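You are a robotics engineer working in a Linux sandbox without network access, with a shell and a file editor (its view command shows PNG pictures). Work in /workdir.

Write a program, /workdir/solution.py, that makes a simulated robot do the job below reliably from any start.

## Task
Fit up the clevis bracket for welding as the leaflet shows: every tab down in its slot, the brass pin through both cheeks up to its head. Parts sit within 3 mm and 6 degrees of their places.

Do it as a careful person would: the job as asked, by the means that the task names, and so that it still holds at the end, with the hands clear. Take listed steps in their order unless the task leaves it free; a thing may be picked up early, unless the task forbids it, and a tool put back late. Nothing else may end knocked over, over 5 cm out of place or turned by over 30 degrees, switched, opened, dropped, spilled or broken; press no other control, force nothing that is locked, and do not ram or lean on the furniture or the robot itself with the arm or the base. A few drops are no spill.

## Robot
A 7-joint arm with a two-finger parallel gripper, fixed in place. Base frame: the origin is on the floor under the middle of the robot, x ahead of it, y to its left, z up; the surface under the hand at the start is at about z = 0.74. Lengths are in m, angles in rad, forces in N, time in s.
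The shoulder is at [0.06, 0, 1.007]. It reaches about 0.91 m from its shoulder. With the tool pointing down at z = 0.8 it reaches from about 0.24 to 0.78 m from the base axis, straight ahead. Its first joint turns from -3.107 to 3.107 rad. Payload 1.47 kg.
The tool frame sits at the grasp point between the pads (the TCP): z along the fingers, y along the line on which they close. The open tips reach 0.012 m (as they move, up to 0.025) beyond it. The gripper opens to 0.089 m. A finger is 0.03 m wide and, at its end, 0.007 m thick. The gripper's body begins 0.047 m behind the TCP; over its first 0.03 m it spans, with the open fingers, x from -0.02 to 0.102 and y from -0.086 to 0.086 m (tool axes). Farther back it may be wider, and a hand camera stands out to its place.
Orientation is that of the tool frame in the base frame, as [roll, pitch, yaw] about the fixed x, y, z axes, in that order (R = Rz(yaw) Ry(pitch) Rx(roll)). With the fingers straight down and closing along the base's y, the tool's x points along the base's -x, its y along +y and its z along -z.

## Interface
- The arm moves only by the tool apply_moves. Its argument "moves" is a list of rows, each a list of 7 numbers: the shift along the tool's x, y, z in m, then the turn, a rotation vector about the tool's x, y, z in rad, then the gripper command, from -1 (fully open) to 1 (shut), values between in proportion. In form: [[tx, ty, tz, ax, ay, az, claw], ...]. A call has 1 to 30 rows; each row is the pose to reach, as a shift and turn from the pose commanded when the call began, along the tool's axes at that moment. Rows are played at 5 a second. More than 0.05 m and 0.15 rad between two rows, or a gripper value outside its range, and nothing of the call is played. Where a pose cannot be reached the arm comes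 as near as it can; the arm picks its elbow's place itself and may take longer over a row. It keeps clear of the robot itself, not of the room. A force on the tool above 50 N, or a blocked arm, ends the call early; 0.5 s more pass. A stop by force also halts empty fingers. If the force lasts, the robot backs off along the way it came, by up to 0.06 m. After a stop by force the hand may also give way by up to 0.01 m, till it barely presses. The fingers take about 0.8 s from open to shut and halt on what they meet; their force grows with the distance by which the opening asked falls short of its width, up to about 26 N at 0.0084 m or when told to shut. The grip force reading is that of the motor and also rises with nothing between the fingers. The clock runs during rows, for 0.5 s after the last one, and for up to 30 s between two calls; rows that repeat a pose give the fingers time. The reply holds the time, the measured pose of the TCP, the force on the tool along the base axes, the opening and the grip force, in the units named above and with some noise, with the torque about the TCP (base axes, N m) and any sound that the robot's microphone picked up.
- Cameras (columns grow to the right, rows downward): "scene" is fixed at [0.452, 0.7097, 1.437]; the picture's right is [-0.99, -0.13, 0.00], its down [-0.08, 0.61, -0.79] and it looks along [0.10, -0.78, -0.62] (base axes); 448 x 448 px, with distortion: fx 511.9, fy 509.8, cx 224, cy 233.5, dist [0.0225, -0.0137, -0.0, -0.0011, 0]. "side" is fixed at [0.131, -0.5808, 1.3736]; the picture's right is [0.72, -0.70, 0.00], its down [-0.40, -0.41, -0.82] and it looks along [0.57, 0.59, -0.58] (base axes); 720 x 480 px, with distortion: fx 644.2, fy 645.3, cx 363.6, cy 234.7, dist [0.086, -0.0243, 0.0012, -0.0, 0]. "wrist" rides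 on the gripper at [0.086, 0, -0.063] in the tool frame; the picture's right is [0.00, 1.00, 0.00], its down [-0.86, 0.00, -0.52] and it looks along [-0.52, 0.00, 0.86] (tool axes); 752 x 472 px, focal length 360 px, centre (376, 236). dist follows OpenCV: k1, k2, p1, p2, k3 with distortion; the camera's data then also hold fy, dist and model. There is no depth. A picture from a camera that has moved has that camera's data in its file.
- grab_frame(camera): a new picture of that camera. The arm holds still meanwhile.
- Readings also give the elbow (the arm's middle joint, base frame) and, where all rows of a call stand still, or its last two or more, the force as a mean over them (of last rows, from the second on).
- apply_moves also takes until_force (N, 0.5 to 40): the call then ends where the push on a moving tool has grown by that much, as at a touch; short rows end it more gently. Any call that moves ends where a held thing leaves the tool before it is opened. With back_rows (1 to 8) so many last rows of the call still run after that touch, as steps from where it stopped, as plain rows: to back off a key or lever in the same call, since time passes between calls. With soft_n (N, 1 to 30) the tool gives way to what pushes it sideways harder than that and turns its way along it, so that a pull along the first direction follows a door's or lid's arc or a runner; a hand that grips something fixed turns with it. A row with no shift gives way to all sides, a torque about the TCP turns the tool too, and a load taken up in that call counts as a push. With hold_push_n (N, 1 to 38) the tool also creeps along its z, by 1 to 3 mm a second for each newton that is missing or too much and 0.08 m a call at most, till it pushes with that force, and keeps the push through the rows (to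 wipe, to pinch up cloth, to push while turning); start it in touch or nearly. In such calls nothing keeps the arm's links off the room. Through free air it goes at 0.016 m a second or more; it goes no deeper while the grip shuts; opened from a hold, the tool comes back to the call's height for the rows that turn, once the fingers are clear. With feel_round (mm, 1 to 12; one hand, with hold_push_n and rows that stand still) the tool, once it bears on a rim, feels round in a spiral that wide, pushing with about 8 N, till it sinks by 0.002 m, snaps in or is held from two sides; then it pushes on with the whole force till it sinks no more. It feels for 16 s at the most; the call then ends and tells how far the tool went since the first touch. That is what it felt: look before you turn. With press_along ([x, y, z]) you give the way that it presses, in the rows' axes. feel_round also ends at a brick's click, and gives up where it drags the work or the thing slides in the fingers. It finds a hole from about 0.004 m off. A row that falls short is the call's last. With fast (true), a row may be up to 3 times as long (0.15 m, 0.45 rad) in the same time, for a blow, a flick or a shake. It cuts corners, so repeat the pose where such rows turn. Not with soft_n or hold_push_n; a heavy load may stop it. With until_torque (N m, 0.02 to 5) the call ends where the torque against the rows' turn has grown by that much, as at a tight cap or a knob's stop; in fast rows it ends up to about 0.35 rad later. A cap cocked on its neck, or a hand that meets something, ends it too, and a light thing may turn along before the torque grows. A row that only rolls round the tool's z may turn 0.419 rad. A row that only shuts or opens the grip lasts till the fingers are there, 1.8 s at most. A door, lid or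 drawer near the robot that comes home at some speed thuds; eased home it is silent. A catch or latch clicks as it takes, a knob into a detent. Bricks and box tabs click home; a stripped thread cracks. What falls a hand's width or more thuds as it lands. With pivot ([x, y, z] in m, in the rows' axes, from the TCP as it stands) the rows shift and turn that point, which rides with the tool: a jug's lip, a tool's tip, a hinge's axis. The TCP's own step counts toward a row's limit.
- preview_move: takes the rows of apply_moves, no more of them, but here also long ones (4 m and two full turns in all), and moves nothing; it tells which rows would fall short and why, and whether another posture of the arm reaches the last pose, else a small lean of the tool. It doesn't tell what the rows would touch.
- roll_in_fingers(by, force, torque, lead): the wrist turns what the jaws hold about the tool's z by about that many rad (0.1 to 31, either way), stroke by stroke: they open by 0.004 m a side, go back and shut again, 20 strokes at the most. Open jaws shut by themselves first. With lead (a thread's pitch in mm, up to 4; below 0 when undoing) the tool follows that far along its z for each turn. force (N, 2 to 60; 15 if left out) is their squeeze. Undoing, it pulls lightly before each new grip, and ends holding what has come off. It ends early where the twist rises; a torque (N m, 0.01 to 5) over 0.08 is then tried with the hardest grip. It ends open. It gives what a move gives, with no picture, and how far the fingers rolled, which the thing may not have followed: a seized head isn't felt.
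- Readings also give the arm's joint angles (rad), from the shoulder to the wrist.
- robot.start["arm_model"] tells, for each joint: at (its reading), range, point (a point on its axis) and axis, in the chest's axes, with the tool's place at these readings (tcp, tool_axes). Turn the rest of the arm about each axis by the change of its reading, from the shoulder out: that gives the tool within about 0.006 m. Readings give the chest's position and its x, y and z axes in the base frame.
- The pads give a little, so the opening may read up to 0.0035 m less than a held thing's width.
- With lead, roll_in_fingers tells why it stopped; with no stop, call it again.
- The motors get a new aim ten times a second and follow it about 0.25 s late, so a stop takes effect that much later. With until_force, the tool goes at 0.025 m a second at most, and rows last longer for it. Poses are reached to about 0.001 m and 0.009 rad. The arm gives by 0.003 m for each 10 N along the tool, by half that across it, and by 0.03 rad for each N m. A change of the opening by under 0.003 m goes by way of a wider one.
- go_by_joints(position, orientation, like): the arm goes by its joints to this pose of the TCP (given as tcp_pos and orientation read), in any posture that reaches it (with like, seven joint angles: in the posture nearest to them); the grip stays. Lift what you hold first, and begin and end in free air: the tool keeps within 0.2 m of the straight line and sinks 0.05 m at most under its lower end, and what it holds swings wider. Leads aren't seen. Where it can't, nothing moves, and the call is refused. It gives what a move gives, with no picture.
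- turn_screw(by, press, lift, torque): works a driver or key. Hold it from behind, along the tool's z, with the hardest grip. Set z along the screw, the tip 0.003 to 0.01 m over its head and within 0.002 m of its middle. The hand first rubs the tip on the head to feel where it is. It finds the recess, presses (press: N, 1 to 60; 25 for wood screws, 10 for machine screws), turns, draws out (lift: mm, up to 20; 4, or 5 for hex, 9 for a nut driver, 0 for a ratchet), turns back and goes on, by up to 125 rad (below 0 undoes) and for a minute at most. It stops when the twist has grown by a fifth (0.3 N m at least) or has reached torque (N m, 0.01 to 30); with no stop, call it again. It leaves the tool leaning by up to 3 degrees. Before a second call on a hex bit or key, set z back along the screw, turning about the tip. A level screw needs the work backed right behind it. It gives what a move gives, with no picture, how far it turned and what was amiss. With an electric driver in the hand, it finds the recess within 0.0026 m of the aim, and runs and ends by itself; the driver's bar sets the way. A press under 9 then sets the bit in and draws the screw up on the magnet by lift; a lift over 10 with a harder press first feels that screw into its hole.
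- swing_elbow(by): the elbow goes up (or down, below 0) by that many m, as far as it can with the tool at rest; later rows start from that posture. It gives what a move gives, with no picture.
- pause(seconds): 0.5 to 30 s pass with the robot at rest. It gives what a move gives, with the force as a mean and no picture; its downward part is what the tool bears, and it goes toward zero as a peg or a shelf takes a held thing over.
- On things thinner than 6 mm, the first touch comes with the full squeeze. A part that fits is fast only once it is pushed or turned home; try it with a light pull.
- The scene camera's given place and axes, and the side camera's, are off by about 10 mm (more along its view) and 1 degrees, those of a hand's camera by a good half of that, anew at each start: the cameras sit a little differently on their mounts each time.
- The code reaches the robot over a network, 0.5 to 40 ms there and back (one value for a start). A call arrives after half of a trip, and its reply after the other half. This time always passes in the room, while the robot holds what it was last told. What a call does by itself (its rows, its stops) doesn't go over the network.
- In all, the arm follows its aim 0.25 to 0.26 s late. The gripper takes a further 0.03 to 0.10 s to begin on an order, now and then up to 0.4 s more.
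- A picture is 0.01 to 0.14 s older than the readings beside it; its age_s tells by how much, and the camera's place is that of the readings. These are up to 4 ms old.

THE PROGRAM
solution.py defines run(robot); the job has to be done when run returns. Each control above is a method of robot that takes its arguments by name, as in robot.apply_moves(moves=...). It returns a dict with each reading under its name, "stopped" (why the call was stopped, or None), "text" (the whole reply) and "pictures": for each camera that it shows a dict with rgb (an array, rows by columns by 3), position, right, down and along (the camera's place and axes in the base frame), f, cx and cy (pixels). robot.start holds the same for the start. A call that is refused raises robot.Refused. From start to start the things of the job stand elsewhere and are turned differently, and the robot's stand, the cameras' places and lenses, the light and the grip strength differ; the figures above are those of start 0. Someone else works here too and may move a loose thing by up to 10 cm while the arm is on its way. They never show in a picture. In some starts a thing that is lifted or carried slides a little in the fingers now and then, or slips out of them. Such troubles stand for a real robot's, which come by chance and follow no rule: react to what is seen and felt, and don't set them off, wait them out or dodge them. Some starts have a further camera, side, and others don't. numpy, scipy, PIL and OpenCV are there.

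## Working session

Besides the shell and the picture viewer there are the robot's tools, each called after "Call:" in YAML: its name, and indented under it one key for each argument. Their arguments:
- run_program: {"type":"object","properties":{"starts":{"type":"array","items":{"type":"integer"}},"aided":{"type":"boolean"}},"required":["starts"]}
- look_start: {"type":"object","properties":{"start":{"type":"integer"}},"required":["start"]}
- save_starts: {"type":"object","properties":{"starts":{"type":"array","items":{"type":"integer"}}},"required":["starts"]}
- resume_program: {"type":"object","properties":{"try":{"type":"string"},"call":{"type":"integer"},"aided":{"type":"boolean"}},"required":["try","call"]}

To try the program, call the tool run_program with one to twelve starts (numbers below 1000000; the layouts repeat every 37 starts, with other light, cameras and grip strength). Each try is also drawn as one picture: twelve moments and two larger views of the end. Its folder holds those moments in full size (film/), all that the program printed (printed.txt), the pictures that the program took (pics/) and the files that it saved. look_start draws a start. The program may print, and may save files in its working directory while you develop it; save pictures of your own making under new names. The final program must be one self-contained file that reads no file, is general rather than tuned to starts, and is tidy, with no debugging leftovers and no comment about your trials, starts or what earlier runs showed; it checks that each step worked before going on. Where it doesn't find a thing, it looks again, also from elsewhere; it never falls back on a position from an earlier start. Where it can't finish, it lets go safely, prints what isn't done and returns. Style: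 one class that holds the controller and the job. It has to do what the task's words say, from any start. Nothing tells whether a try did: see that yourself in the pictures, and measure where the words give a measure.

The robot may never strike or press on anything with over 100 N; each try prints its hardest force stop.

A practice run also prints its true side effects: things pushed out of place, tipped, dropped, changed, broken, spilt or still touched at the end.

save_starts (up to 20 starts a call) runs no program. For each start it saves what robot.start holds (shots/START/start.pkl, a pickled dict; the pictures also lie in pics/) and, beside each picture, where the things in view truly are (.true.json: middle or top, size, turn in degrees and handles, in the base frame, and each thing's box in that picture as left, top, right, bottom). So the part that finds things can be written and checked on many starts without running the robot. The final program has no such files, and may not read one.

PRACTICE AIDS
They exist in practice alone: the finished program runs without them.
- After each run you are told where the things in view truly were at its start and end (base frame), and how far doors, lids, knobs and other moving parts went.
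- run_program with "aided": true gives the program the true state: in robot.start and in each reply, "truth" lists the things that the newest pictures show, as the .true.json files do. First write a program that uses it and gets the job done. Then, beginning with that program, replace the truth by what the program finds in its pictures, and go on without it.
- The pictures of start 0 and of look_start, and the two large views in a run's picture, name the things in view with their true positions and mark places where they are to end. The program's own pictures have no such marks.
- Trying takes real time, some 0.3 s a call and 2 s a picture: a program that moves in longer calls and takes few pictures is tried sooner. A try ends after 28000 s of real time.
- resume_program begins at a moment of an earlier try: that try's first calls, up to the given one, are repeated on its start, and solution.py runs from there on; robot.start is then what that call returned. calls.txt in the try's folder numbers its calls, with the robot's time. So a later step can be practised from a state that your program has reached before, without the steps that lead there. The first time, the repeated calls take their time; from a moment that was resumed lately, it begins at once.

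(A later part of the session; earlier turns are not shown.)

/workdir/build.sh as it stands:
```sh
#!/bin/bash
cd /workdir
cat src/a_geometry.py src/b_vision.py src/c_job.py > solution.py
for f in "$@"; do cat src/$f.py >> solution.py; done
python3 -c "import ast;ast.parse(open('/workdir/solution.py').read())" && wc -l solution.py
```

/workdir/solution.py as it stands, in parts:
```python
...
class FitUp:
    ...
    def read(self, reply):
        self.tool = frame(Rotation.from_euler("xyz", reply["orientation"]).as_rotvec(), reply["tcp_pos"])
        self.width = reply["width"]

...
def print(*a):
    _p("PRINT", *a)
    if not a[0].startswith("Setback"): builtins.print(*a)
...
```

Call:
run_program:
  starts: [120,121,131,132,133,134,177,178,181,187]
  aided: true

```text
start 120: the program ran to its end; ended at 896 s after 464 calls; force stops 0; side effects: none; picture: runs/025_start120/film.png
truly, at the start (base frame, m): cheek plate middle [0.675, 0.293, 0.785], turned -90.0 degrees; cheek plate middle [0.675, 0.235, 0.785], turned -90.0 degrees; web plate middle [0.675, 0.179, 0.763], turned -90.0 degrees; gusset middle [0.729, -0.169, 0.765], turned 0.0 degrees; gusset middle [0.729, -0.223, 0.765], turned 0.0 degrees; gusset middle [0.729, -0.277, 0.765], turned 0.0 degrees; gusset middle [0.729, -0.331, 0.765], turned 0.0 degrees; alignment pin middle [0.63, -0.212, 0.766], turned -91.0 degrees
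truly, at the end (base frame, m): cheek plate middle [0.675, 0.022, 0.791], turned -90.0 degrees; cheek plate middle [0.675, -0.022, 0.791], turned -90.0 degrees; web plate middle [0.675, 0.0, 0.769], turned -90.0 degrees; gusset middle [0.703, 0.045, 0.771], turned 90.0 degrees; gusset middle [0.647, 0.045, 0.771], turned 90.0 degrees; gusset middle [0.703, -0.045, 0.771], turned -90.0 degrees; gusset middle [0.647, -0.045, 0.771], turned -90.0 degrees; alignment pin middle [0.675, 0.002, 0.807], turned -180.0 degrees; slotted base plate middle [0.675, 0.0, 0.753], turned -90.0 degrees
The bracket is fitted up.

start 121: the program ran to its end; ended at 1051 s after 574 calls; force stops 0; side effects: none; picture: runs/025_start121/film.png
truly, at the start (base frame, m): cheek plate middle [0.625, 0.443, 0.785], turned -90.0 degrees; cheek plate middle [0.625, 0.385, 0.785], turned -90.0 degrees; web plate middle [0.625, 0.329, 0.763], turned -90.0 degrees; gusset middle [0.679, -0.019, 0.765], turned 0.0 degrees; gusset middle [0.679, -0.073, 0.765], turned 0.0 degrees; gusset middle [0.679, -0.127, 0.765], turned 0.0 degrees; gusset middle [0.679, -0.181, 0.765], turned 0.0 degrees; alignment pin middle [0.58, -0.062, 0.766], turned -91.0 degrees; slotted base plate middle [0.625, 0.15, 0.753], turned -90.0 degrees
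truly, at the end (base frame, m): cheek plate middle [0.625, 0.172, 0.791], turned -90.0 degrees; cheek plate middle [0.625, 0.128, 0.791], turned -90.0 degrees; web plate middle [0.625, 0.15, 0.769], turned -90.0 degrees; gusset middle [0.653, 0.195, 0.771], turned 90.0 degrees; gusset middle [0.597, 0.195, 0.771], turned 90.0 degrees; gusset middle [0.653, 0.105, 0.771], turned -90.0 degrees; gusset middle [0.597, 0.105, 0.771], turned -89.0 degrees; alignment pin middle [0.625, 0.152, 0.807], turned 180.0 degrees; slotted base plate middle [0.625, 0.15, 0.753], turned -90.0 degrees
The bracket is fitted up.

start 131: the program ran to its end; ended at 783 s after 418 calls; force stops 0; side effects: none; picture: runs/025_start131/film.png
truly, at the start (base frame, m): cheek plate middle [0.625, 0.293, 0.785], turned -90.0 degrees; cheek plate middle [0.625, 0.235, 0.785], turned -90.0 degrees; web plate middle [0.625, 0.179, 0.763], turned -90.0 degrees; gusset middle [0.679, -0.169, 0.765], turned 0.0 degrees; gusset middle [0.679, -0.223, 0.765], turned 0.0 degrees; gusset middle [0.679, -0.277, 0.765], turned 0.0 degrees; gusset middle [0.679, -0.331, 0.765], turned 0.0 degrees; alignment pin middle [0.58, -0.212, 0.766], turned -91.0 degrees
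truly, at the end (base frame, m): cheek plate middle [0.625, 0.022, 0.791], turned -90.0 degrees; cheek plate middle [0.625, -0.022, 0.791], turned -90.0 degrees; web plate middle [0.625, 0.0, 0.769], turned 90.0 degrees; gusset middle [0.653, 0.044, 0.771], turned 90.0 degrees; gusset middle [0.597, 0.045, 0.771], turned 90.0 degrees; gusset middle [0.652, -0.045, 0.771], turned -90.0 degrees; gusset middle [0.597, -0.045, 0.771], turned -90.0 degrees; alignment pin middle [0.625, 0.002, 0.807], turned 179.0 degrees; slotted base plate middle [0.625, 0.0, 0.753], turned -90.0 degrees
The bracket is fitted up.

start 132: the program ran to its end; ended at 842 s after 442 calls; force stops 0; side effects: none; picture: runs/025_start132/film.png
truly, at the start (base frame, m): cheek plate middle [0.625, 0.293, 0.785], turned -90.0 degrees; cheek plate middle [0.625, 0.235, 0.785], turned -90.0 degrees; web plate middle [0.625, 0.179, 0.763], turned -90.0 degrees; gusset middle [0.679, -0.169, 0.765], turned 0.0 degrees; gusset middle [0.679, -0.223, 0.765], turned 0.0 degrees; gusset middle [0.679, -0.277, 0.765], turned 0.0 degrees; gusset middle [0.679, -0.331, 0.765], turned 0.0 degrees; alignment pin middle [0.58, -0.212, 0.766], turned -91.0 degrees; slotted base plate middle [0.625, 0.0, 0.753], turned -90.0 degrees
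truly, at the end (base frame, m): cheek plate middle [0.625, 0.022, 0.791], turned -90.0 degrees; cheek plate middle [0.625, -0.022, 0.791], turned 90.0 degrees; web plate middle [0.625, 0.0, 0.769], turned 90.0 degrees; gusset middle [0.653, 0.045, 0.771], turned 90.0 degrees; gusset middle [0.598, 0.045, 0.771], turned 90.0 degrees; gusset middle [0.653, -0.044, 0.771], turned -90.0 degrees; gusset middle [0.597, -0.044, 0.771], turned -90.0 degrees; alignment pin middle [0.626, 0.002, 0.807], turned -2.0 degrees; slotted base plate middle [0.625, 0.0, 0.753], turned -90.0 degrees; leaflet middle [0.887, 0.083, 0.873], turned -109.0 degrees
The bracket is fitted up.

start 133: the program ran to its end; ended at 800 s after 408 calls; force stops 0; side effects: none; picture: runs/025_start133/film.png
truly, at the start (base frame, m): cheek plate middle [0.575, 0.393, 0.785], turned -90.0 degrees; cheek plate middle [0.575, 0.335, 0.785], turned -90.0 degrees; web plate middle [0.575, 0.279, 0.763], turned -90.0 degrees; gusset middle [0.629, -0.069, 0.765], turned 0.0 degrees; gusset middle [0.629, -0.123, 0.765], turned 0.0 degrees; gusset middle [0.629, -0.177, 0.765], turned 0.0 degrees; gusset middle [0.629, -0.231, 0.765], turned 0.0 degrees; alignment pin middle [0.53, -0.112, 0.766], turned -91.0 degrees; slotted base plate middle [0.575, 0.1, 0.753], turned -90.0 degrees
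truly, at the end (base frame, m): cheek plate middle [0.575, 0.122, 0.791], turned -90.0 degrees; cheek plate middle [0.575, 0.078, 0.791], turned -90.0 degrees; web plate middle [0.575, 0.1, 0.769], turned -90.0 degrees; gusset middle [0.602, 0.145, 0.771], turned 90.0 degrees; gusset middle [0.547, 0.144, 0.771], turned 90.0 degrees; gusset middle [0.603, 0.056, 0.771], turned -90.0 degrees; gusset middle [0.547, 0.055, 0.771], turned -90.0 degrees; alignment pin middle [0.575, 0.102, 0.807], turned 0.0 degrees; slotted base plate middle [0.575, 0.1, 0.753], turned -90.0 degrees
The bracket is fitted up.

start 134: the program ran to its end; ended at 807 s after 420 calls; force stops 0; side effects: none; picture: runs/025_start134/film.png
truly, at the start (base frame, m): cheek plate middle [0.675, 0.293, 0.785], turned -90.0 degrees; cheek plate middle [0.675, 0.235, 0.785], turned -90.0 degrees; web plate middle [0.675, 0.179, 0.763], turned -90.0 degrees; gusset middle [0.729, -0.169, 0.765], turned 0.0 degrees; gusset middle [0.729, -0.223, 0.765], turned 0.0 degrees; gusset middle [0.729, -0.277, 0.765], turned 0.0 degrees; gusset middle [0.729, -0.331, 0.765], turned 0.0 degrees; alignment pin middle [0.63, -0.212, 0.766], turned -91.0 degrees; slotted base plate middle [0.675, 0.0, 0.753], turned -90.0 degrees
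truly, at the end (base frame, m): cheek plate middle [0.675, 0.022, 0.791], turned -90.0 degrees; cheek plate middle [0.675, -0.022, 0.791], turned -90.0 degrees; web plate middle [0.675, 0.001, 0.769], turned 90.0 degrees; gusset middle [0.703, 0.045, 0.771], turned 90.0 degrees; gusset middle [0.647, 0.045, 0.771], turned 90.0 degrees; gusset middle [0.704, -0.045, 0.771], turned -90.0 degrees; gusset middle [0.648, -0.045, 0.771], turned -90.0 degrees; alignment pin middle [0.675, 0.002, 0.807], turned -12.0 degrees; slotted base plate middle [0.675, 0.0, 0.753], turned -90.0 degrees
The bracket is fitted up.

start 177: the program ran to its end; ended at 761 s after 394 calls; force stops 0; side effects: none; picture: runs/025_start177/film.png
truly, at the start (base frame, m): cheek plate middle [0.575, 0.343, 0.785], turned -90.0 degrees; cheek plate middle [0.575, 0.285, 0.785], turned -90.0 degrees; web plate middle [0.575, 0.229, 0.763], turned -90.0 degrees; gusset middle [0.629, -0.119, 0.765], turned 0.0 degrees; gusset middle [0.629, -0.173, 0.765], turned 0.0 degrees; gusset middle [0.629, -0.227, 0.765], turned 0.0 degrees; gusset middle [0.629, -0.281, 0.765], turned 0.0 degrees; alignment pin middle [0.53, -0.162, 0.766], turned -91.0 degrees; slotted base plate middle [0.575, 0.05, 0.753], turned -90.0 degrees
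truly, at the end (base frame, m): cheek plate middle [0.575, 0.072, 0.791], turned -90.0 degrees; cheek plate middle [0.575, 0.028, 0.791], turned -90.0 degrees; web plate middle [0.575, 0.05, 0.769], turned -90.0 degrees; gusset middle [0.603, 0.095, 0.771], turned 90.0 degrees; gusset middle [0.547, 0.095, 0.771], turned 90.0 degrees; gusset middle [0.603, 0.005, 0.771], turned -90.0 degrees; gusset middle [0.546, 0.006, 0.771], turned -90.0 degrees; alignment pin middle [0.575, 0.052, 0.807], turned 0.0 degrees; slotted base plate middle [0.575, 0.05, 0.753], turned -90.0 degrees
The bracket is fitted up.

start 178: the program ran to its end; ended at 1203 s after 629 calls; force stops 0; side effects: none; picture: runs/025_start178/film.png
truly, at the start (base frame, m): cheek plate middle [0.675, 0.393, 0.785], turned -90.0 degrees; cheek plate middle [0.675, 0.335, 0.785], turned -90.0 degrees; web plate middle [0.675, 0.279, 0.763], turned -90.0 degrees; gusset middle [0.729, -0.069, 0.765], turned 0.0 degrees; gusset middle [0.729, -0.123, 0.765], turned 0.0 degrees; gusset middle [0.729, -0.177, 0.765], turned 0.0 degrees; gusset middle [0.729, -0.231, 0.765], turned 0.0 degrees; alignment pin middle [0.63, -0.112, 0.766], turned -91.0 degrees; slotted base plate middle [0.675, 0.1, 0.753], turned -90.0 degrees
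truly, at the end (base frame, m): cheek plate middle [0.675, 0.122, 0.791], turned -90.0 degrees; cheek plate middle [0.675, 0.078, 0.791], turned -90.0 degrees; web plate middle [0.675, 0.1, 0.769], turned -90.0 degrees; gusset middle [0.703, 0.144, 0.771], turned 90.0 degrees; gusset middle [0.647, 0.144, 0.771], turned 90.0 degrees; gusset middle [0.703, 0.055, 0.771], turned -90.0 degrees; gusset middle [0.647, 0.055, 0.771], turned -90.0 degrees; alignment pin middle [0.675, 0.102, 0.807], turned -179.0 degrees; slotted base plate middle [0.675, 0.099, 0.753], turned -90.0 degrees
The bracket is fitted up.

start 181: the program ran to its end; ended at 1021 s after 566 calls; force stops 0; side effects: none; picture: runs/025_start181/film.png
truly, at the start (base frame, m): cheek plate middle [0.575, 0.343, 0.785], turned -90.0 degrees; cheek plate middle [0.575, 0.285, 0.785], turned -90.0 degrees; web plate middle [0.575, 0.229, 0.763], turned -90.0 degrees; gusset middle [0.629, -0.119, 0.765], turned 0.0 degrees; gusset middle [0.629, -0.173, 0.765], turned 0.0 degrees; gusset middle [0.629, -0.227, 0.765], turned 0.0 degrees; gusset middle [0.629, -0.281, 0.765], turned 0.0 degrees; alignment pin middle [0.53, -0.162, 0.766], turned -91.0 degrees; slotted base plate middle [0.575, 0.05, 0.753], turned -90.0 degrees
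truly, at the end (base frame, m): cheek plate middle [0.575, 0.072, 0.791], turned -90.0 degrees; cheek plate middle [0.575, 0.028, 0.791], turned -90.0 degrees; web plate middle [0.575, 0.05, 0.769], turned 90.0 degrees; gusset middle [0.603, 0.095, 0.771], turned 90.0 degrees; gusset middle [0.547, 0.095, 0.771], turned 90.0 degrees; gusset middle [0.603, 0.005, 0.771], turned -90.0 degrees; gusset middle [0.547, 0.005, 0.771], turned -90.0 degrees; alignment pin middle [0.575, 0.052, 0.807], turned -180.0 degrees; slotted base plate middle [0.575, 0.05, 0.753], turned -90.0 degrees; leaflet middle [0.811, 0.179, 0.873], turned -101.0 degrees
The bracket is fitted up.

start 187: the program ran to its end; ended at 816 s after 418 calls; force stops 0; side effects: none; picture: runs/025_start187/film.png
truly, at the start (base frame, m): cheek plate middle [0.625, 0.343, 0.785], turned -90.0 degrees; cheek plate middle [0.625, 0.285, 0.785], turned -90.0 degrees; web plate middle [0.625, 0.229, 0.763], turned -90.0 degrees; gusset middle [0.679, -0.119, 0.765], turned 0.0 degrees; gusset middle [0.679, -0.173, 0.765], turned 0.0 degrees; gusset middle [0.679, -0.227, 0.765], turned 0.0 degrees; gusset middle [0.679, -0.281, 0.765], turned 0.0 degrees; alignment pin middle [0.58, -0.162, 0.766], turned -91.0 degrees; slotted base plate middle [0.625, 0.05, 0.753], turned -90.0 degrees
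truly, at the end (base frame, m): cheek plate middle [0.625, 0.072, 0.791], turned -90.0 degrees; cheek plate middle [0.625, 0.029, 0.791], turned -90.0 degrees; web plate middle [0.625, 0.051, 0.769], turned -90.0 degrees; gusset middle [0.653, 0.095, 0.771], turned 90.0 degrees; gusset middle [0.597, 0.095, 0.771], turned 90.0 degrees; gusset middle [0.653, 0.005, 0.771], turned -90.0 degrees; gusset middle [0.597, 0.005, 0.771], turned -90.0 degrees; alignment pin middle [0.625, 0.052, 0.807], turned -178.0 degrees; slotted base plate middle [0.625, 0.05, 0.753], turned -90.0 degrees; leaflet middle [0.884, 0.003, 0.873], turned -92.0 degrees
The bracket is fitted up.
```

```bash
cd /workdir; cat > s2.sh <<'E'
#!/bin/bash
python3 /workdir/summ.py $1 | sed -e 's/Setback: the //g; s/ out of the fingers.//g; s/ lost=True//g; s/SLID pic [0-9]* \[[^]]*\] \[[^]]*\]/S/g; s/ cpu [0-9.]*//g; s/min fit.*pin rel//; s/<The bracket is fitted up.>/OK/' -e 's/\(\[stage [^]]*\]\) \1/\1/g' | cut -c1-1200
E
chmod +x s2.sh; ./s2.sh 025
```

```text
025_start120 I I I <gusset slipped> FIND gusset c154 I I <gusset slipped> FIND gusset c257 I [stage g w0.006 c10] I I I OK END 896.3 | min presence [(0.69, 'pin'), (0.71, 'gusset')]  ['[-0.1 -7.3 49. ]']
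025_start121 I I I S I <gusset slipped> FIND gusset c187 [stage g w0.036 c25] <gusset slipped> FIND gusset c225 [stage g w0.043 c25] I [stage g w0.036 c10] <gusset slipped> FIND gusset c295 [stage g w0.043 c25] I [stage g w0.036 c10] S [stage g w0.036 c10] I I I <gusset slipped> FIND gusset c467 S I I OK END 1050.6 | min presence [(0.65, 'web'), (0.71, 'gusset')]  ['[ 0.2 -7.4 49.3]']
025_start131 S I I <cheek slipped> FIND cheek c128 [stage c w0.084 c10] I I I S I feel I feel I S I OK END 783.1 | min presence [(0.6, 'web'), (0.68, 'gusset')]  ['[-0.1 -7.6 49.2]']
025_start132 I <cheek slipped> FIND cheek c90 [stage c w0.084 c10] I I I I feel I feel I <gusset slipped> FIND gusset c338 I I OK END 841.7 | min presence [(0.51, 'gusset'), (0.52, 'gusset')]  ['[ 0.4 -7.6 49.1]']
025_start133 I feel I I <gusset slipped> FIND gusset c154 feel I feel I S feel I <gusset slipped> FIND gusset c305 feel I I OK END 799.7 | min presence [(0.68, 'web'), (0.74, 'gusset')]  ['[ 0.1 -7.7 49.6]']
025_start134 S I feel I I I S I <gusset slipped> FIND gusset c236 S I [stage g w0.006 c10] <gusset slipped> FIND gusset c311 I S I OK END 807.0 | min presence [(0.63, 'web'), (0.66, 'gusset')]  ['[ 0.3 -7.2 48.8]']
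025_start177 I I feel INSERT-FAIL [ 6.2  4.3 35.3] S I <gusset slipped> FIND gusset c177 I feel I feel I feel I I OK END 761.0 | min presence [(0.54, 'web'), (0.73, 'gusset')]  ['[ 0.  -7.4 49.5]']
025_start178 <web slipped> FIND web c55 HOOK noplan web HOOK nudge True [0.603 0.171 0.792 3.142 0.    0.   ] [-0.09  0.    0.  ] FIND web c86 [stage w w0.041 c25] I [stage w w0.035 c10] <web slipped> FIND web c159 [stage w w0.035 c10] S [stage w w0.035 c10] I I I feel I I <gusset slipped> FIND gusset c378 <gusset slipped> FIND gusset c414 I feel I <gusset slipped> FIND gusset c520 feel I I OK END 1202.8 | min presence [(0.56, 'web'), (0.6, 'gusset')]  ['[ 0.3 -7.8 48.9]']
025_start181 <web slipped> FIND web c55 [stage w w0.041 c25] I [stage w w0.035 c10] S [stage w w0.035 c10] I I S I I I I S I <gusset slipped> FIND gusset c381 [stage g w0.036 c25] <gusset slipped> FIND gusset c416 [stage g w0.036 c10] S [stage g w0.036 c10] I I S I OK END 1020.7 | min presence [(0.59, 'gusset'), (0.62, 'gusset')]  ['[ 0.4 -7.5 49.1]']
025_start187 I I I <gusset slipped> FIND gusset c156 feel INSERT-FAIL [-3.1 15.1 27.8] S feel I S feel I I I I I OK END 816.3 | min presence [(0.53, 'gusset'), (0.57, 'gusset')]  ['[ 0.3 -7.1 49.1]']
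```

```bash
cd /workdir && grep -E 'PLAN|SLID|INSERT|found rel|truth|PRINT|HOOK|feel_round|PICKED' runs/025_start187/dbg.txt | awk '/slipped/{c++} c==1' | sed -e 's/room.*//; s/cpu.*//; s/.* hold_push_n/  feel/' | head -62 | cut -c1-150
```

```text
PRINT Setback: the gusset slipped out of the fingers.
   found rel [  31.6 -166.5   13.6] [4.6 0.  0.1] 
      truth [0.659, -0.117, 0.773] 5.0 0 est-true [-0.3  1.3 -1.1]
   found rel [  31.4 -166.6   13.6] [ 4.4 -0.   0.2] 
      truth [0.659, -0.117, 0.773] 5.0 0 est-true [-0.4  1.2 -1.2]
PLAN gusset pick [ 0.663 -0.115  0.791  3.219 -0.001  0.003] put [ 0.652  0.1    0.789  4.712  0.    -0.   ] width 0.006 cost 0.38 0 
   PICKED [ 0.5  0.  -0.7] [-0.   0.  -0.1]
PLAN gusset pick [ 0.664 -0.115  0.812  3.217 -0.004  0.005] put [ 0.652  0.1    0.79   4.712 -0.002  0.   ] width 0.006 cost 0.38 0 
   SLID False pic 55 [0. 0. 0.] [ 0.  0. -0.]
      truth [0.485, 0.108, 0.802] 90.0 0 est-true [-0.4 -0.7 -1.7]
  feel=12 feel_round=4  the tool went since the first touch: [-0.0009, -0.0035, -0.0019]
   INSERT False foot [-3.1 15.1 27.8]
PLAN gusset pick [ 0.649  0.115  0.817  4.718 -0.004 -0.003] put [ 0.652  0.1    0.79   4.712 -0.002  0.   ] width 0.006 cost 0.38 0 
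   SLID True pic 56 [ -0.    0.3 -10.9] [0. 0. 0.]
      truth [0.481, 0.112, 0.795] 91.0 18 est-true [-0.  -4.1 -7.3]
PLAN gusset pick [ 0.481  0.113  0.819  4.725 -0.004  0.001] put [ 0.653  0.1    0.8    4.711 -0.002 -0.   ] width 0.006 cost 0.38 0 
   SLID False pic 57 [0. 0. 0.] [-0.  0.  0.]
      truth [0.484, 0.112, 0.807] 90.0 18 est-true [ 0.1 -4.1 -7.7]
  feel=12 feel_round=4  the tool went since the first touch: [-0.0014, -0.0041, -0.0018]
   INSERT True foot [-0.2 -3.9  0.7]
   found rel [27.3 45.3 18.7] [ 90.2  -0.6 -12.1] 
      truth [0.652, 0.097, 0.778] 90.0 13 est-true [-0.5  1.4 -0.4]
   found rel [27.4 45.  18.8] [ 90.   -0.7 -11.7] 
      truth [0.652, 0.097, 0.778] 90.0 13 est-true [-0.4  1.1 -0.4]
PLAN gusset pick [ 0.651  0.103  0.797  4.713  0.124 -0.013] put [ 0.652  0.104  0.787  4.712 -0.08   0.   ] width 0.006 cost 0.50 0 
   PICKED [-0.2  0.  -0.1] [-0.   0.   0.1]
PLAN gusset pick [ 0.651  0.103  0.817  4.715  0.126 -0.015] put [ 0.652  0.103  0.788  4.712 -0.077  0.   ] width 0.006 cost 0.50 0 
   SLID True pic 65 [  0.2   0.7 -14. ] [ 0.  0. -0.]
      truth [0.484, 0.102, 0.782] 91.0 1 est-true [-0.9  5.1  4.8]
PLAN gusset pick [ 0.484  0.115  0.819  4.713 -0.08   0.002] put [ 0.653  0.103  0.802  4.712 -0.078 -0.   ] width 0.006 cost 0.50 0 
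   SLID False pic 66 [0. 0. 0.] [ 0.  0. -0.]
      truth [0.485, 0.102, 0.795] 91.0 1 est-true [-0.3  5.6  5. ]
  feel=12 feel_round=4  the tool went since the first touch: [0.0018, 0.0034, -0.0033]
   INSERT True foot [3.2 4.1 3. ]
   found rel [28.5 41.8 11.5] [90.  -0.8  1.6] 
      truth [0.653, 0.095, 0.771] 90.0 0 est-true [-0.3  0.3 -1.3]
   found rel [  51.3 -223.1    4.6] [-0.1 -0.2  0.6] 
      truth [0.679, -0.173, 0.765] 0.0 0 est-true [-0.5  0.5 -2.2]
PLAN gusset pick [ 0.683 -0.173  0.782  3.14  -0.003  0.01 ] put [ 0.596  0.1    0.789  4.712  0.    -0.   ] width 0.006 cost 0.38 0 
   PICKED [-0.   0.   0.3] [-0.  0. -0.]
PLAN gusset pick [ 0.683 -0.173  0.803  3.142 -0.002  0.009] put [ 0.596  0.1    0.789  4.712 -0.     0.   ] width 0.006 cost 0.38 0 
   SLID False pic 74 [0. 0. 0.] [ 0.  0. -0.]
      truth [0.485, 0.108, 0.801] 90.0 1 est-true [-0.6 -0.9 -1.4]
   INSERT True foot [ 0.8 -0.4 -0.7]
   found rel [-27.8  42.2  10.1] [90.2 -0.3  0.1] 
      truth [0.597, 0.095, 0.771] 90.0 0 est-true [-0.6  0.7 -2.6]
   found rel [  51.4 -277.1    4.7] [-0.2 -0.3  0.2] 
      truth [0.679, -0.227, 0.765] 0.0 0 est-true [-0.5  0.4 -2.1]
PLAN gusset pick [ 0.683 -0.226  0.782  3.138 -0.005  0.004] put [ 0.652  0.002  0.789  1.57   0.    -0.   ] width 0.006 cost 0.38 0 
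   PICKED [0.6 0.  0.2] [-0.   0.  -0.1]
PLAN gusset pick [ 0.684 -0.228  0.803  3.14  -0.002  0.003] put [ 0.652  0.001  0.789  1.57   0.001 -0.   ] width 0.006 cost 0.38 0 
   SLID False pic 82 [ 0. -0.  0.] [-0.  0.  0.]
      truth [0.484, -0.007, 0.801] -90.0 0 est-true [ 0.3  0.3 -1.9]
   INSERT True foot [ 1.  -0.2 -0.4]
   found rel [ 28.6 -41.5  11.6] [-92.9   2.7   0.5] 
      truth [0.653, 0.005, 0.771] -90.0 0 est-true [-0.5  1.  -1.2]
   found rel [  51.3 -331.1    4.9] [-0.3 -0.1  0.6] 
      truth [0.679, -0.281, 0.765] 0.0 0 est-true [-0.7  0.3 -1.9]
PLAN gusset pick [ 0.683 -0.281  0.783  3.137 -0.003  0.01 ] put [ 0.596  0.002  0.789  1.57   0.    -0.   ] width 0.006 cost 0.38 0 
   PICKED [ 1.1  0.  -0.4] [-0.  0. -0.]
PLAN gusset pick [ 0.684 -0.28   0.803  3.133 -0.004  0.01 ] put [ 0.596  0.     0.789  1.57   0.    -0.   ] width 0.006 cost 0.38 0 
   SLID False pic 90 [-0.  0. -0.] [ 0.  0. -0.]
```

```bash
cd /workdir && cp -r src src_bak_025 && ./build.sh && grep -nE 'open\(|pickle|truth|dbg|debug|TODO|import time' solution.py; grep -c '^class ' solution.py; tail -5 solution.py; python3 - <<'E'
import ast,re
src=open('/workdir/solution.py').read(); t=ast.parse(src)
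names=[n.name for n in ast.walk(t) if isinstance(n,ast.FunctionDef)]+[x.id for n in t.body if isinstance(n,ast.Assign) for tt in n.targets for x in ast.walk(tt) if isinstance(x,ast.Name)]+[(a.asname or a.name) for n in t.body if isinstance(n,(ast.Import,ast.ImportFrom)) for a in n.names]
print('unused:',[n for n in names if len(re.findall(r'\b'+n+r'\b',src))<2])
E
md5sum solution.py
```

```text
1219 solution.py
1
        print(f"Not done. Not in place: {missing}." if missing else "The bracket is fitted up.")


def run(robot):
    FitUp(robot).work()
unused: ['run', '__init__']
b47345a60802344c1662977ef9dcb38b  solution.py
```

Call:
run_program:
  starts: [1001,2002,3003,4004,5005,6006,7007,8008,9009,10010,11011,12012]
  aided: false

```text
start 1001: the program ran to its end; ended at 624 s after 338 calls; force stops 0; side effects: none; picture: runs/026_start1001/film.png
truly, at the start (base frame, m): cheek plate middle [0.625, 0.343, 0.785], turned -90.0 degrees; cheek plate middle [0.625, 0.285, 0.785], turned -90.0 degrees; web plate middle [0.625, 0.229, 0.763], turned -90.0 degrees; gusset middle [0.679, -0.119, 0.765], turned 0.0 degrees; gusset middle [0.679, -0.173, 0.765], turned 0.0 degrees; gusset middle [0.679, -0.227, 0.765], turned 0.0 degrees; gusset middle [0.679, -0.281, 0.765], turned 0.0 degrees; alignment pin middle [0.58, -0.162, 0.766], turned -91.0 degrees; slotted base plate middle [0.625, 0.05, 0.753], turned -90.0 degrees
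truly, at the end (base frame, m): cheek plate middle [0.625, 0.072, 0.791], turned -90.0 degrees; cheek plate middle [0.625, 0.028, 0.791], turned -90.0 degrees; web plate middle [0.625, 0.05, 0.769], turned -90.0 degrees; gusset middle [0.653, 0.095, 0.771], turned 90.0 degrees; gusset middle [0.597, 0.095, 0.771], turned 90.0 degrees; gusset middle [0.653, 0.005, 0.771], turned -90.0 degrees; gusset middle [0.597, 0.006, 0.771], turned -90.0 degrees; alignment pin middle [0.625, 0.052, 0.807], turned 180.0 degrees; slotted base plate middle [0.625, 0.05, 0.753], turned -90.0 degrees; leaflet middle [0.884, 0.003, 0.873], turned -92.0 degrees
The bracket is fitted up.

start 2002: the program ran to its end; ended at 620 s after 329 calls; force stops 0; side effects: none; picture: runs/026_start2002/film.png
truly, at the start (base frame, m): cheek plate middle [0.575, 0.293, 0.785], turned -90.0 degrees; cheek plate middle [0.575, 0.235, 0.785], turned -90.0 degrees; web plate middle [0.575, 0.179, 0.763], turned -90.0 degrees; gusset middle [0.629, -0.169, 0.765], turned 0.0 degrees; gusset middle [0.629, -0.223, 0.765], turned 0.0 degrees; gusset middle [0.629, -0.277, 0.765], turned 0.0 degrees; gusset middle [0.629, -0.331, 0.765], turned 0.0 degrees; alignment pin middle [0.53, -0.212, 0.766], turned -91.0 degrees; slotted base plate middle [0.575, 0.0, 0.753], turned -90.0 degrees
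truly, at the end (base frame, m): cheek plate middle [0.575, 0.022, 0.791], turned -90.0 degrees; cheek plate middle [0.575, -0.022, 0.791], turned -90.0 degrees; web plate middle [0.575, 0.0, 0.769], turned 90.0 degrees; gusset middle [0.603, 0.045, 0.771], turned 90.0 degrees; gusset middle [0.547, 0.045, 0.771], turned 90.0 degrees; gusset middle [0.603, -0.045, 0.771], turned -90.0 degrees; gusset middle [0.547, -0.045, 0.771], turned -90.0 degrees; alignment pin middle [0.575, 0.002, 0.807], turned -180.0 degrees; slotted base plate middle [0.575, 0.0, 0.753], turned -90.0 degrees; leaflet middle [0.852, 0.08, 0.873], turned -103.0 degrees
The bracket is fitted up.

start 3003: the program ran to its end; ended at 829 s after 452 calls; force stops 0; side effects: none; picture: runs/026_start3003/film.png
truly, at the start (base frame, m): cheek plate middle [0.625, 0.393, 0.785], turned -90.0 degrees; cheek plate middle [0.625, 0.335, 0.785], turned -90.0 degrees; web plate middle [0.625, 0.279, 0.763], turned -90.0 degrees; gusset middle [0.679, -0.069, 0.765], turned 0.0 degrees; gusset middle [0.679, -0.123, 0.765], turned 0.0 degrees; gusset middle [0.679, -0.177, 0.765], turned 0.0 degrees; gusset middle [0.679, -0.231, 0.765], turned 0.0 degrees; alignment pin middle [0.58, -0.112, 0.766], turned -91.0 degrees; slotted base plate middle [0.625, 0.1, 0.753], turned -90.0 degrees
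truly, at the end (base frame, m): cheek plate middle [0.625, 0.122, 0.791], turned -90.0 degrees; cheek plate middle [0.625, 0.078, 0.791], turned -90.0 degrees; web plate middle [0.625, 0.1, 0.769], turned -90.0 degrees; gusset middle [0.653, 0.145, 0.771], turned 90.0 degrees; gusset middle [0.597, 0.145, 0.771], turned 90.0 degrees; gusset middle [0.653, 0.055, 0.771], turned -90.0 degrees; gusset middle [0.597, 0.055, 0.771], turned -90.0 degrees; alignment pin middle [0.625, 0.102, 0.807], turned -175.0 degrees; slotted base plate middle [0.625, 0.1, 0.753], turned -90.0 degrees
Setback: the gusset slipped out of the fingers.
The bracket is fitted up.

start 4004: the program ran to its end; ended at 638 s after 333 calls; force stops 0; side effects: none; picture: runs/026_start4004/film.png
truly, at the start (base frame, m): cheek plate middle [0.625, 0.343, 0.785], turned -90.0 degrees; cheek plate middle [0.625, 0.285, 0.785], turned -90.0 degrees; web plate middle [0.625, 0.229, 0.763], turned -90.0 degrees; gusset middle [0.679, -0.119, 0.765], turned 0.0 degrees; gusset middle [0.679, -0.173, 0.765], turned 0.0 degrees; gusset middle [0.679, -0.227, 0.765], turned 0.0 degrees; gusset middle [0.679, -0.281, 0.765], turned 0.0 degrees; alignment pin middle [0.58, -0.162, 0.766], turned -91.0 degrees; slotted base plate middle [0.625, 0.05, 0.753], turned -90.0 degrees
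truly, at the end (base frame, m): cheek plate middle [0.625, 0.072, 0.791], turned -90.0 degrees; cheek plate middle [0.625, 0.028, 0.791], turned -90.0 degrees; web plate middle [0.626, 0.05, 0.769], turned -90.0 degrees; gusset middle [0.653, 0.095, 0.771], turned 90.0 degrees; gusset middle [0.597, 0.095, 0.771], turned 90.0 degrees; gusset middle [0.654, 0.005, 0.771], turned -90.0 degrees; gusset middle [0.598, 0.005, 0.771], turned -90.0 degrees; alignment pin middle [0.626, 0.052, 0.807], turned -4.0 degrees; slotted base plate middle [0.625, 0.05, 0.753], turned -90.0 degrees
The bracket is fitted up.

start 5005: the program ran to its end; ended at 681 s after 339 calls; force stops 0; side effects: none; picture: runs/026_start5005/film.png
truly, at the start (base frame, m): cheek plate middle [0.625, 0.443, 0.785], turned -90.0 degrees; cheek plate middle [0.625, 0.385, 0.785], turned -90.0 degrees; web plate middle [0.625, 0.329, 0.763], turned -90.0 degrees; gusset middle [0.679, -0.019, 0.765], turned 0.0 degrees; gusset middle [0.679, -0.073, 0.765], turned 0.0 degrees; gusset middle [0.679, -0.127, 0.765], turned 0.0 degrees; gusset middle [0.679, -0.181, 0.765], turned 0.0 degrees; alignment pin middle [0.58, -0.062, 0.766], turned -91.0 degrees; slotted base plate middle [0.625, 0.15, 0.753], turned -90.0 degrees
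truly, at the end (base frame, m): cheek plate middle [0.625, 0.172, 0.791], turned -90.0 degrees; cheek plate middle [0.625, 0.128, 0.791], turned -90.0 degrees; web plate middle [0.625, 0.15, 0.769], turned -90.0 degrees; gusset middle [0.653, 0.194, 0.771], turned 90.0 degrees; gusset middle [0.597, 0.194, 0.771], turned 90.0 degrees; gusset middle [0.653, 0.105, 0.771], turned -90.0 degrees; gusset middle [0.597, 0.105, 0.771], turned -90.0 degrees; alignment pin middle [0.625, 0.152, 0.807], turned -1.0 degrees; slotted base plate middle [0.625, 0.149, 0.753], turned -90.0 degrees
The bracket is fitted up.

start 6006: the program ran to its end; ended at 627 s after 333 calls; force stops 0; side effects: none; picture: runs/026_start6006/film.png
truly, at the start (base frame, m): cheek plate middle [0.625, 0.293, 0.785], turned -90.0 degrees; cheek plate middle [0.625, 0.235, 0.785], turned -90.0 degrees; web plate middle [0.625, 0.179, 0.763], turned -90.0 degrees; gusset middle [0.679, -0.169, 0.765], turned 0.0 degrees; gusset middle [0.679, -0.223, 0.765], turned 0.0 degrees; gusset middle [0.679, -0.277, 0.765], turned 0.0 degrees; gusset middle [0.679, -0.331, 0.765], turned 0.0 degrees; alignment pin middle [0.58, -0.212, 0.766], turned -91.0 degrees
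truly, at the end (base frame, m): cheek plate middle [0.625, 0.022, 0.791], turned -90.0 degrees; cheek plate middle [0.625, -0.022, 0.791], turned -90.0 degrees; web plate middle [0.625, 0.0, 0.769], turned 90.0 degrees; gusset middle [0.653, 0.045, 0.771], turned 90.0 degrees; gusset middle [0.597, 0.045, 0.771], turned 90.0 degrees; gusset middle [0.653, -0.045, 0.771], turned -90.0 degrees; gusset middle [0.597, -0.045, 0.771], turned -90.0 degrees; alignment pin middle [0.625, 0.002, 0.807], turned -2.0 degrees; slotted base plate middle [0.625, 0.0, 0.753], turned -90.0 degrees
The bracket is fitted up.

start 7007: the program ran to its end; ended at 814 s after 442 calls; force stops 0; side effects: none; picture: runs/026_start7007/film.png
truly, at the start (base frame, m): cheek plate middle [0.575, 0.343, 0.785], turned -90.0 degrees; cheek plate middle [0.575, 0.285, 0.785], turned -90.0 degrees; web plate middle [0.575, 0.229, 0.763], turned -90.0 degrees; gusset middle [0.629, -0.119, 0.765], turned 0.0 degrees; gusset middle [0.629, -0.173, 0.765], turned 0.0 degrees; gusset middle [0.629, -0.227, 0.765], turned 0.0 degrees; gusset middle [0.629, -0.281, 0.765], turned 0.0 degrees; alignment pin middle [0.53, -0.162, 0.766], turned -91.0 degrees; slotted base plate middle [0.575, 0.05, 0.753], turned -90.0 degrees
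truly, at the end (base frame, m): cheek plate middle [0.575, 0.072, 0.791], turned -90.0 degrees; cheek plate middle [0.575, 0.029, 0.791], turned -90.0 degrees; web plate middle [0.575, 0.051, 0.769], turned -90.0 degrees; gusset middle [0.604, 0.095, 0.771], turned 90.0 degrees; gusset middle [0.547, 0.095, 0.771], turned 90.0 degrees; gusset middle [0.603, 0.005, 0.771], turned -90.0 degrees; gusset middle [0.547, 0.006, 0.771], turned -90.0 degrees; alignment pin middle [0.575, 0.052, 0.807], turned -2.0 degrees; slotted base plate middle [0.575, 0.05, 0.753], turned -90.0 degrees; leaflet middle [0.871, 0.112, 0.873], turned -99.0 degrees
Setback: the gusset slipped out of the fingers.
Setback: the gusset is no longer where it was.
The bracket is fitted up.

start 8008: the program ran to its end; ended at 933 s after 501 calls; force stops 0; side effects: none; picture: runs/026_start8008/film.png
truly, at the start (base frame, m): cheek plate middle [0.575, 0.443, 0.785], turned -90.0 degrees; cheek plate middle [0.575, 0.385, 0.785], turned -90.0 degrees; web plate middle [0.575, 0.329, 0.763], turned -90.0 degrees; gusset middle [0.629, -0.019, 0.765], turned 0.0 degrees; gusset middle [0.629, -0.073, 0.765], turned 0.0 degrees; gusset middle [0.629, -0.127, 0.765], turned 0.0 degrees; gusset middle [0.629, -0.181, 0.765], turned 0.0 degrees; alignment pin middle [0.53, -0.062, 0.766], turned -91.0 degrees; slotted base plate middle [0.575, 0.15, 0.753], turned -90.0 degrees
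truly, at the end (base frame, m): cheek plate middle [0.575, 0.172, 0.791], turned -90.0 degrees; cheek plate middle [0.575, 0.128, 0.791], turned -90.0 degrees; web plate middle [0.575, 0.15, 0.769], turned -90.0 degrees; gusset middle [0.603, 0.195, 0.771], turned 90.0 degrees; gusset middle [0.547, 0.195, 0.771], turned 90.0 degrees; gusset middle [0.603, 0.105, 0.771], turned -90.0 degrees; gusset middle [0.547, 0.105, 0.771], turned -90.0 degrees; alignment pin middle [0.575, 0.152, 0.807], turned -179.0 degrees; slotted base plate middle [0.575, 0.15, 0.753], turned -90.0 degrees; leaflet middle [0.872, 0.119, 0.873], turned -93.0 degrees
Setback: the cheek slipped out of the fingers.
Setback: the gusset slipped out of the fingers.
The bracket is fitted up.

start 9009: the program ran to its end; ended at 704 s after 369 calls; force stops 0; side effects: none; picture: runs/026_start9009/film.png
truly, at the start (base frame, m): cheek plate middle [0.625, 0.243, 0.785], turned -90.0 degrees; cheek plate middle [0.625, 0.185, 0.785], turned -90.0 degrees; web plate middle [0.625, 0.129, 0.763], turned -90.0 degrees; gusset middle [0.679, -0.219, 0.765], turned 0.0 degrees; gusset middle [0.679, -0.273, 0.765], turned 0.0 degrees; gusset middle [0.679, -0.327, 0.765], turned 0.0 degrees; gusset middle [0.679, -0.381, 0.765], turned 0.0 degrees; alignment pin middle [0.58, -0.262, 0.766], turned -91.0 degrees
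truly, at the end (base frame, m): cheek plate middle [0.625, -0.028, 0.791], turned -90.0 degrees; cheek plate middle [0.625, -0.072, 0.791], turned -90.0 degrees; web plate middle [0.625, -0.05, 0.769], turned 90.0 degrees; gusset middle [0.653, -0.005, 0.771], turned 90.0 degrees; gusset middle [0.597, -0.005, 0.771], turned 90.0 degrees; gusset middle [0.653, -0.095, 0.771], turned -90.0 degrees; gusset middle [0.597, -0.095, 0.771], turned -90.0 degrees; alignment pin middle [0.625, -0.048, 0.807], turned -1.0 degrees; slotted base plate middle [0.625, -0.05, 0.753], turned -90.0 degrees; leaflet middle [0.881, -0.021, 0.873], turned -89.0 degrees
The bracket is fitted up.

start 10010: the program ran to its end; ended at 710 s after 379 calls; force stops 0; side effects: none; picture: runs/026_start10010/film.png
truly, at the start (base frame, m): cheek plate middle [0.625, 0.293, 0.785], turned -90.0 degrees; cheek plate middle [0.625, 0.235, 0.785], turned -90.0 degrees; web plate middle [0.625, 0.179, 0.763], turned -90.0 degrees; gusset middle [0.679, -0.169, 0.765], turned 0.0 degrees; gusset middle [0.679, -0.223, 0.765], turned 0.0 degrees; gusset middle [0.679, -0.277, 0.765], turned 0.0 degrees; gusset middle [0.679, -0.331, 0.765], turned 0.0 degrees; alignment pin middle [0.58, -0.212, 0.766], turned -91.0 degrees; slotted base plate middle [0.625, 0.0, 0.753], turned -90.0 degrees
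truly, at the end (base frame, m): cheek plate middle [0.625, 0.022, 0.791], turned -90.0 degrees; cheek plate middle [0.625, -0.022, 0.791], turned -90.0 degrees; web plate middle [0.625, 0.0, 0.769], turned 90.0 degrees; gusset middle [0.653, 0.045, 0.771], turned 90.0 degrees; gusset middle [0.597, 0.045, 0.771], turned 90.0 degrees; gusset middle [0.653, -0.045, 0.771], turned -90.0 degrees; gusset middle [0.597, -0.045, 0.771], turned -90.0 degrees; alignment pin middle [0.625, 0.002, 0.807], turned -1.0 degrees; slotted base plate middle [0.625, 0.0, 0.753], turned -90.0 degrees
The bracket is fitted up.

start 11011: the program ran to its end; ended at 613 s after 332 calls; force stops 0; side effects: none; picture: runs/026_start11011/film.png
truly, at the start (base frame, m): cheek plate middle [0.575, 0.393, 0.785], turned -90.0 degrees; cheek plate middle [0.575, 0.335, 0.785], turned -90.0 degrees; web plate middle [0.575, 0.279, 0.763], turned -90.0 degrees; gusset middle [0.629, -0.069, 0.765], turned 0.0 degrees; gusset middle [0.629, -0.123, 0.765], turned 0.0 degrees; gusset middle [0.629, -0.177, 0.765], turned 0.0 degrees; gusset middle [0.629, -0.231, 0.765], turned 0.0 degrees; alignment pin middle [0.53, -0.112, 0.766], turned -91.0 degrees
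truly, at the end (base frame, m): cheek plate middle [0.575, 0.122, 0.791], turned -90.0 degrees; cheek plate middle [0.575, 0.078, 0.791], turned -90.0 degrees; web plate middle [0.575, 0.1, 0.769], turned -90.0 degrees; gusset middle [0.603, 0.145, 0.771], turned 90.0 degrees; gusset middle [0.547, 0.145, 0.771], turned 90.0 degrees; gusset middle [0.603, 0.056, 0.771], turned -90.0 degrees; gusset middle [0.547, 0.055, 0.771], turned -90.0 degrees; alignment pin middle [0.575, 0.102, 0.807], turned -2.0 degrees; slotted base plate middle [0.575, 0.1, 0.753], turned -90.0 degrees
The bracket is fitted up.

start 12012: the program ran to its end; ended at 655 s after 338 calls; force stops 0; side effects: none; picture: runs/026_start12012/film.png
truly, at the start (base frame, m): cheek plate middle [0.625, 0.343, 0.785], turned -90.0 degrees; cheek plate middle [0.625, 0.285, 0.785], turned -90.0 degrees; web plate middle [0.625, 0.229, 0.763], turned -90.0 degrees; gusset middle [0.679, -0.119, 0.765], turned 0.0 degrees; gusset middle [0.679, -0.173, 0.765], turned 0.0 degrees; gusset middle [0.679, -0.227, 0.765], turned 0.0 degrees; gusset middle [0.679, -0.281, 0.765], turned 0.0 degrees; alignment pin middle [0.58, -0.162, 0.766], turned -91.0 degrees; slotted base plate middle [0.625, 0.05, 0.753], turned -90.0 degrees
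truly, at the end (base frame, m): cheek plate middle [0.625, 0.072, 0.791], turned -90.0 degrees; cheek plate middle [0.625, 0.028, 0.791], turned -90.0 degrees; web plate middle [0.625, 0.05, 0.769], turned -90.0 degrees; gusset middle [0.653, 0.094, 0.771], turned 90.0 degrees; gusset middle [0.598, 0.094, 0.771], turned 90.0 degrees; gusset middle [0.653, 0.005, 0.771], turned -91.0 degrees; gusset middle [0.597, 0.005, 0.771], turned -90.0 degrees; alignment pin middle [0.625, 0.052, 0.807], turned -177.0 degrees; slotted base plate middle [0.625, 0.049, 0.753], turned -90.0 degrees; leaflet middle [0.869, 0.162, 0.873], turned -89.0 degrees
The bracket is fitted up.
```

View /workdir/runs/026_start7007/film.png

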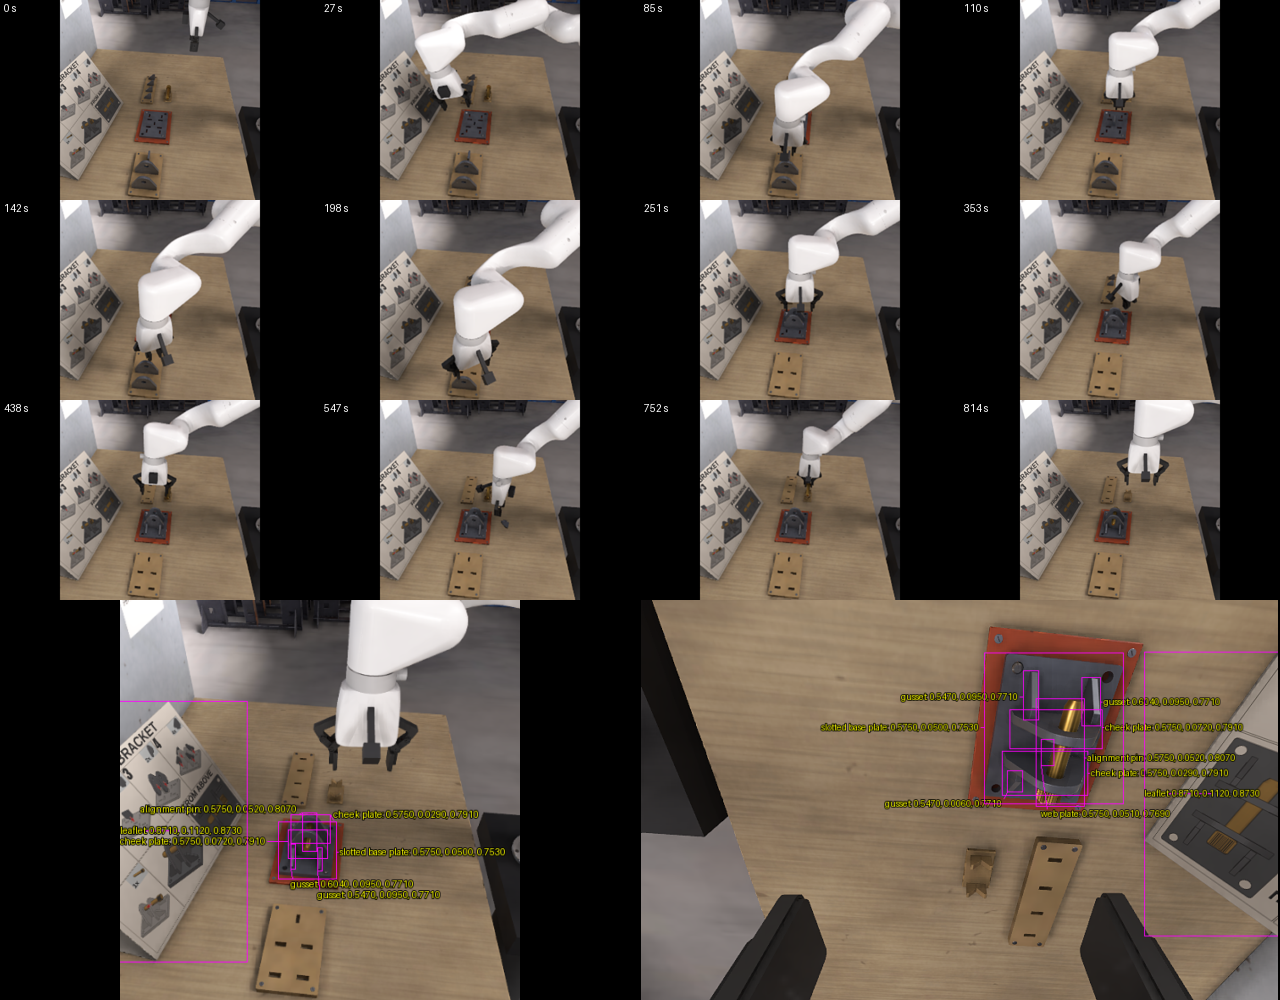

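```bash
cd /workdir; md5sum solution.py; cat runs/026_*/printed.txt | sort | uniq -c; ls runs/026_start7007/pics | wc -l; ls runs/026_start7007/pics | sed -n '1,4p'; grep -n grab_frame runs/026_start7007/calls.txt | wc -l; grep -n -iE 'left|slip' runs/026_start7007/calls.txt | head -3 | cut -c1-200; sed -n '1,3p' runs/026_start7007/calls.txt | cut -c1-200
```

```text
b47345a60802344c1662977ef9dcb38b  solution.py
      1 Setback: the cheek slipped out of the fingers.
      1 Setback: the gusset is no longer where it was.
      3 Setback: the gusset slipped out of the fingers.
     12 The bracket is fitted up.
240
000_scene.json
000_scene.png
000_side.json
000_side.png
117
1 2.0 s go_by_joints
2 4.7 s apply_moves
3 4.8 s grab_frame
```

```bash
cd /workdir && python3 - <<'E'
import re,cv2,numpy as np,glob
L=[l.split() for l in open('runs/026_start7007/calls.txt')]
s=''.join({'grab_frame':'G','apply_moves':'a','go_by_joints':'J'}[l[3]] for l in L if len(l)>3)
segs=[(m.start(),m.group()) for m in re.finditer(r'J[^J]*',s)]
for i,g in segs: print(i+1,L[i][1],s[:i].count('G'),g)
print(sorted(glob.glob('runs/026_start7007/pics/*.png'))[70:73])
E
ls v | head -40
```

```text
1 2.0 0 JaGaGaGaGaGaGaGaGaGaGaGaGaGaGaGaGaaGaGaaaGaaaaaaaGaaaaaaaaGaaGaGa
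66 125.3 23 JaGaGaaGaaGaaaaaaaaGaGaaaaaaaaaaGaGaaGa
105 194.8 32 JaGaaGaGaaGaaaaaaGaaaaaaaGaGaaGa
137 255.4 40 JaGaaGaGaaGaaaaaaaaGaaaaaaaaaaGaaGaGa
174 322.0 48 JaGaGaaGaaGaaaaaaaaGaGaaaaaaaaGaaGaGa
211 388.1 57 JaGaGaaGaaGaaaaaaaaGaaaaaaaaaGaGaaGa
247 451.5 65 JaGaaGaGaaGaaaaaaaaaa
268 493.4 69 JaaGaGaGaGaGaaGaGaGaGaaGaaGaaa
298 553.5 80 JaaGaGaaGaGaGaGaGaGaGaaGaaaGaaaaaaaGaaaaaaaaGaGaaGa
349 651.5 95 JaGaaGaGaaaGaaaaaaaaGaaaaaaaaaGaGaaGa
386 715.8 103 JaGaaGaGaGaGaaGaaGaaaaaaGaaaaaaaaaaaaaaaGaaGaGa
433 798.9 114 JaGaGaaGa
442 814.3 117 J
['runs/026_start7007/pics/293_wrist.png', 'runs/026_start7007/pics/296_wrist.png', 'runs/026_start7007/pics/311_wrist.png']
a.png
b.png
scene0.png
scene1.png
scene2.png
slid.pkl
wrist0.png
wrist1.png
wrist2.png
```

```bash
cd /workdir && python3 - <<'E'
import cv2,numpy as np,glob
d='runs/026_start7007/pics/'
F=sorted(glob.glob(d+'*_wrist.png')); print([f[-13:-10] for f in F[60:90]])
ims=[cv2.imread(f) for f in F if 284<=int(f[-13:-10])<=318]
print([f[-13:-10] for f in F if 284<=int(f[-13:-10])<=318])
ims=[cv2.resize(i,None,fx=.62,fy=.62,interpolation=cv2.INTER_AREA) for i in ims][:9]
ims+=[ims[0]*0]*(-len(ims)%3)
cv2.imwrite('v/a.png',np.vstack([np.hstack(ims[i:i+3]) for i in range(0,len(ims),3)]))
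E
```

```text
['254', '257', '267', '278', '280', '283', '287', '291', '293', '296', '311', '313', '315', '317', '320', '323', '325', '327', '329', '332', '336', '343', '345', '348', '350', '352', '355', '357', '359', '361']
['287', '291', '293', '296', '311', '313', '315', '317']
```

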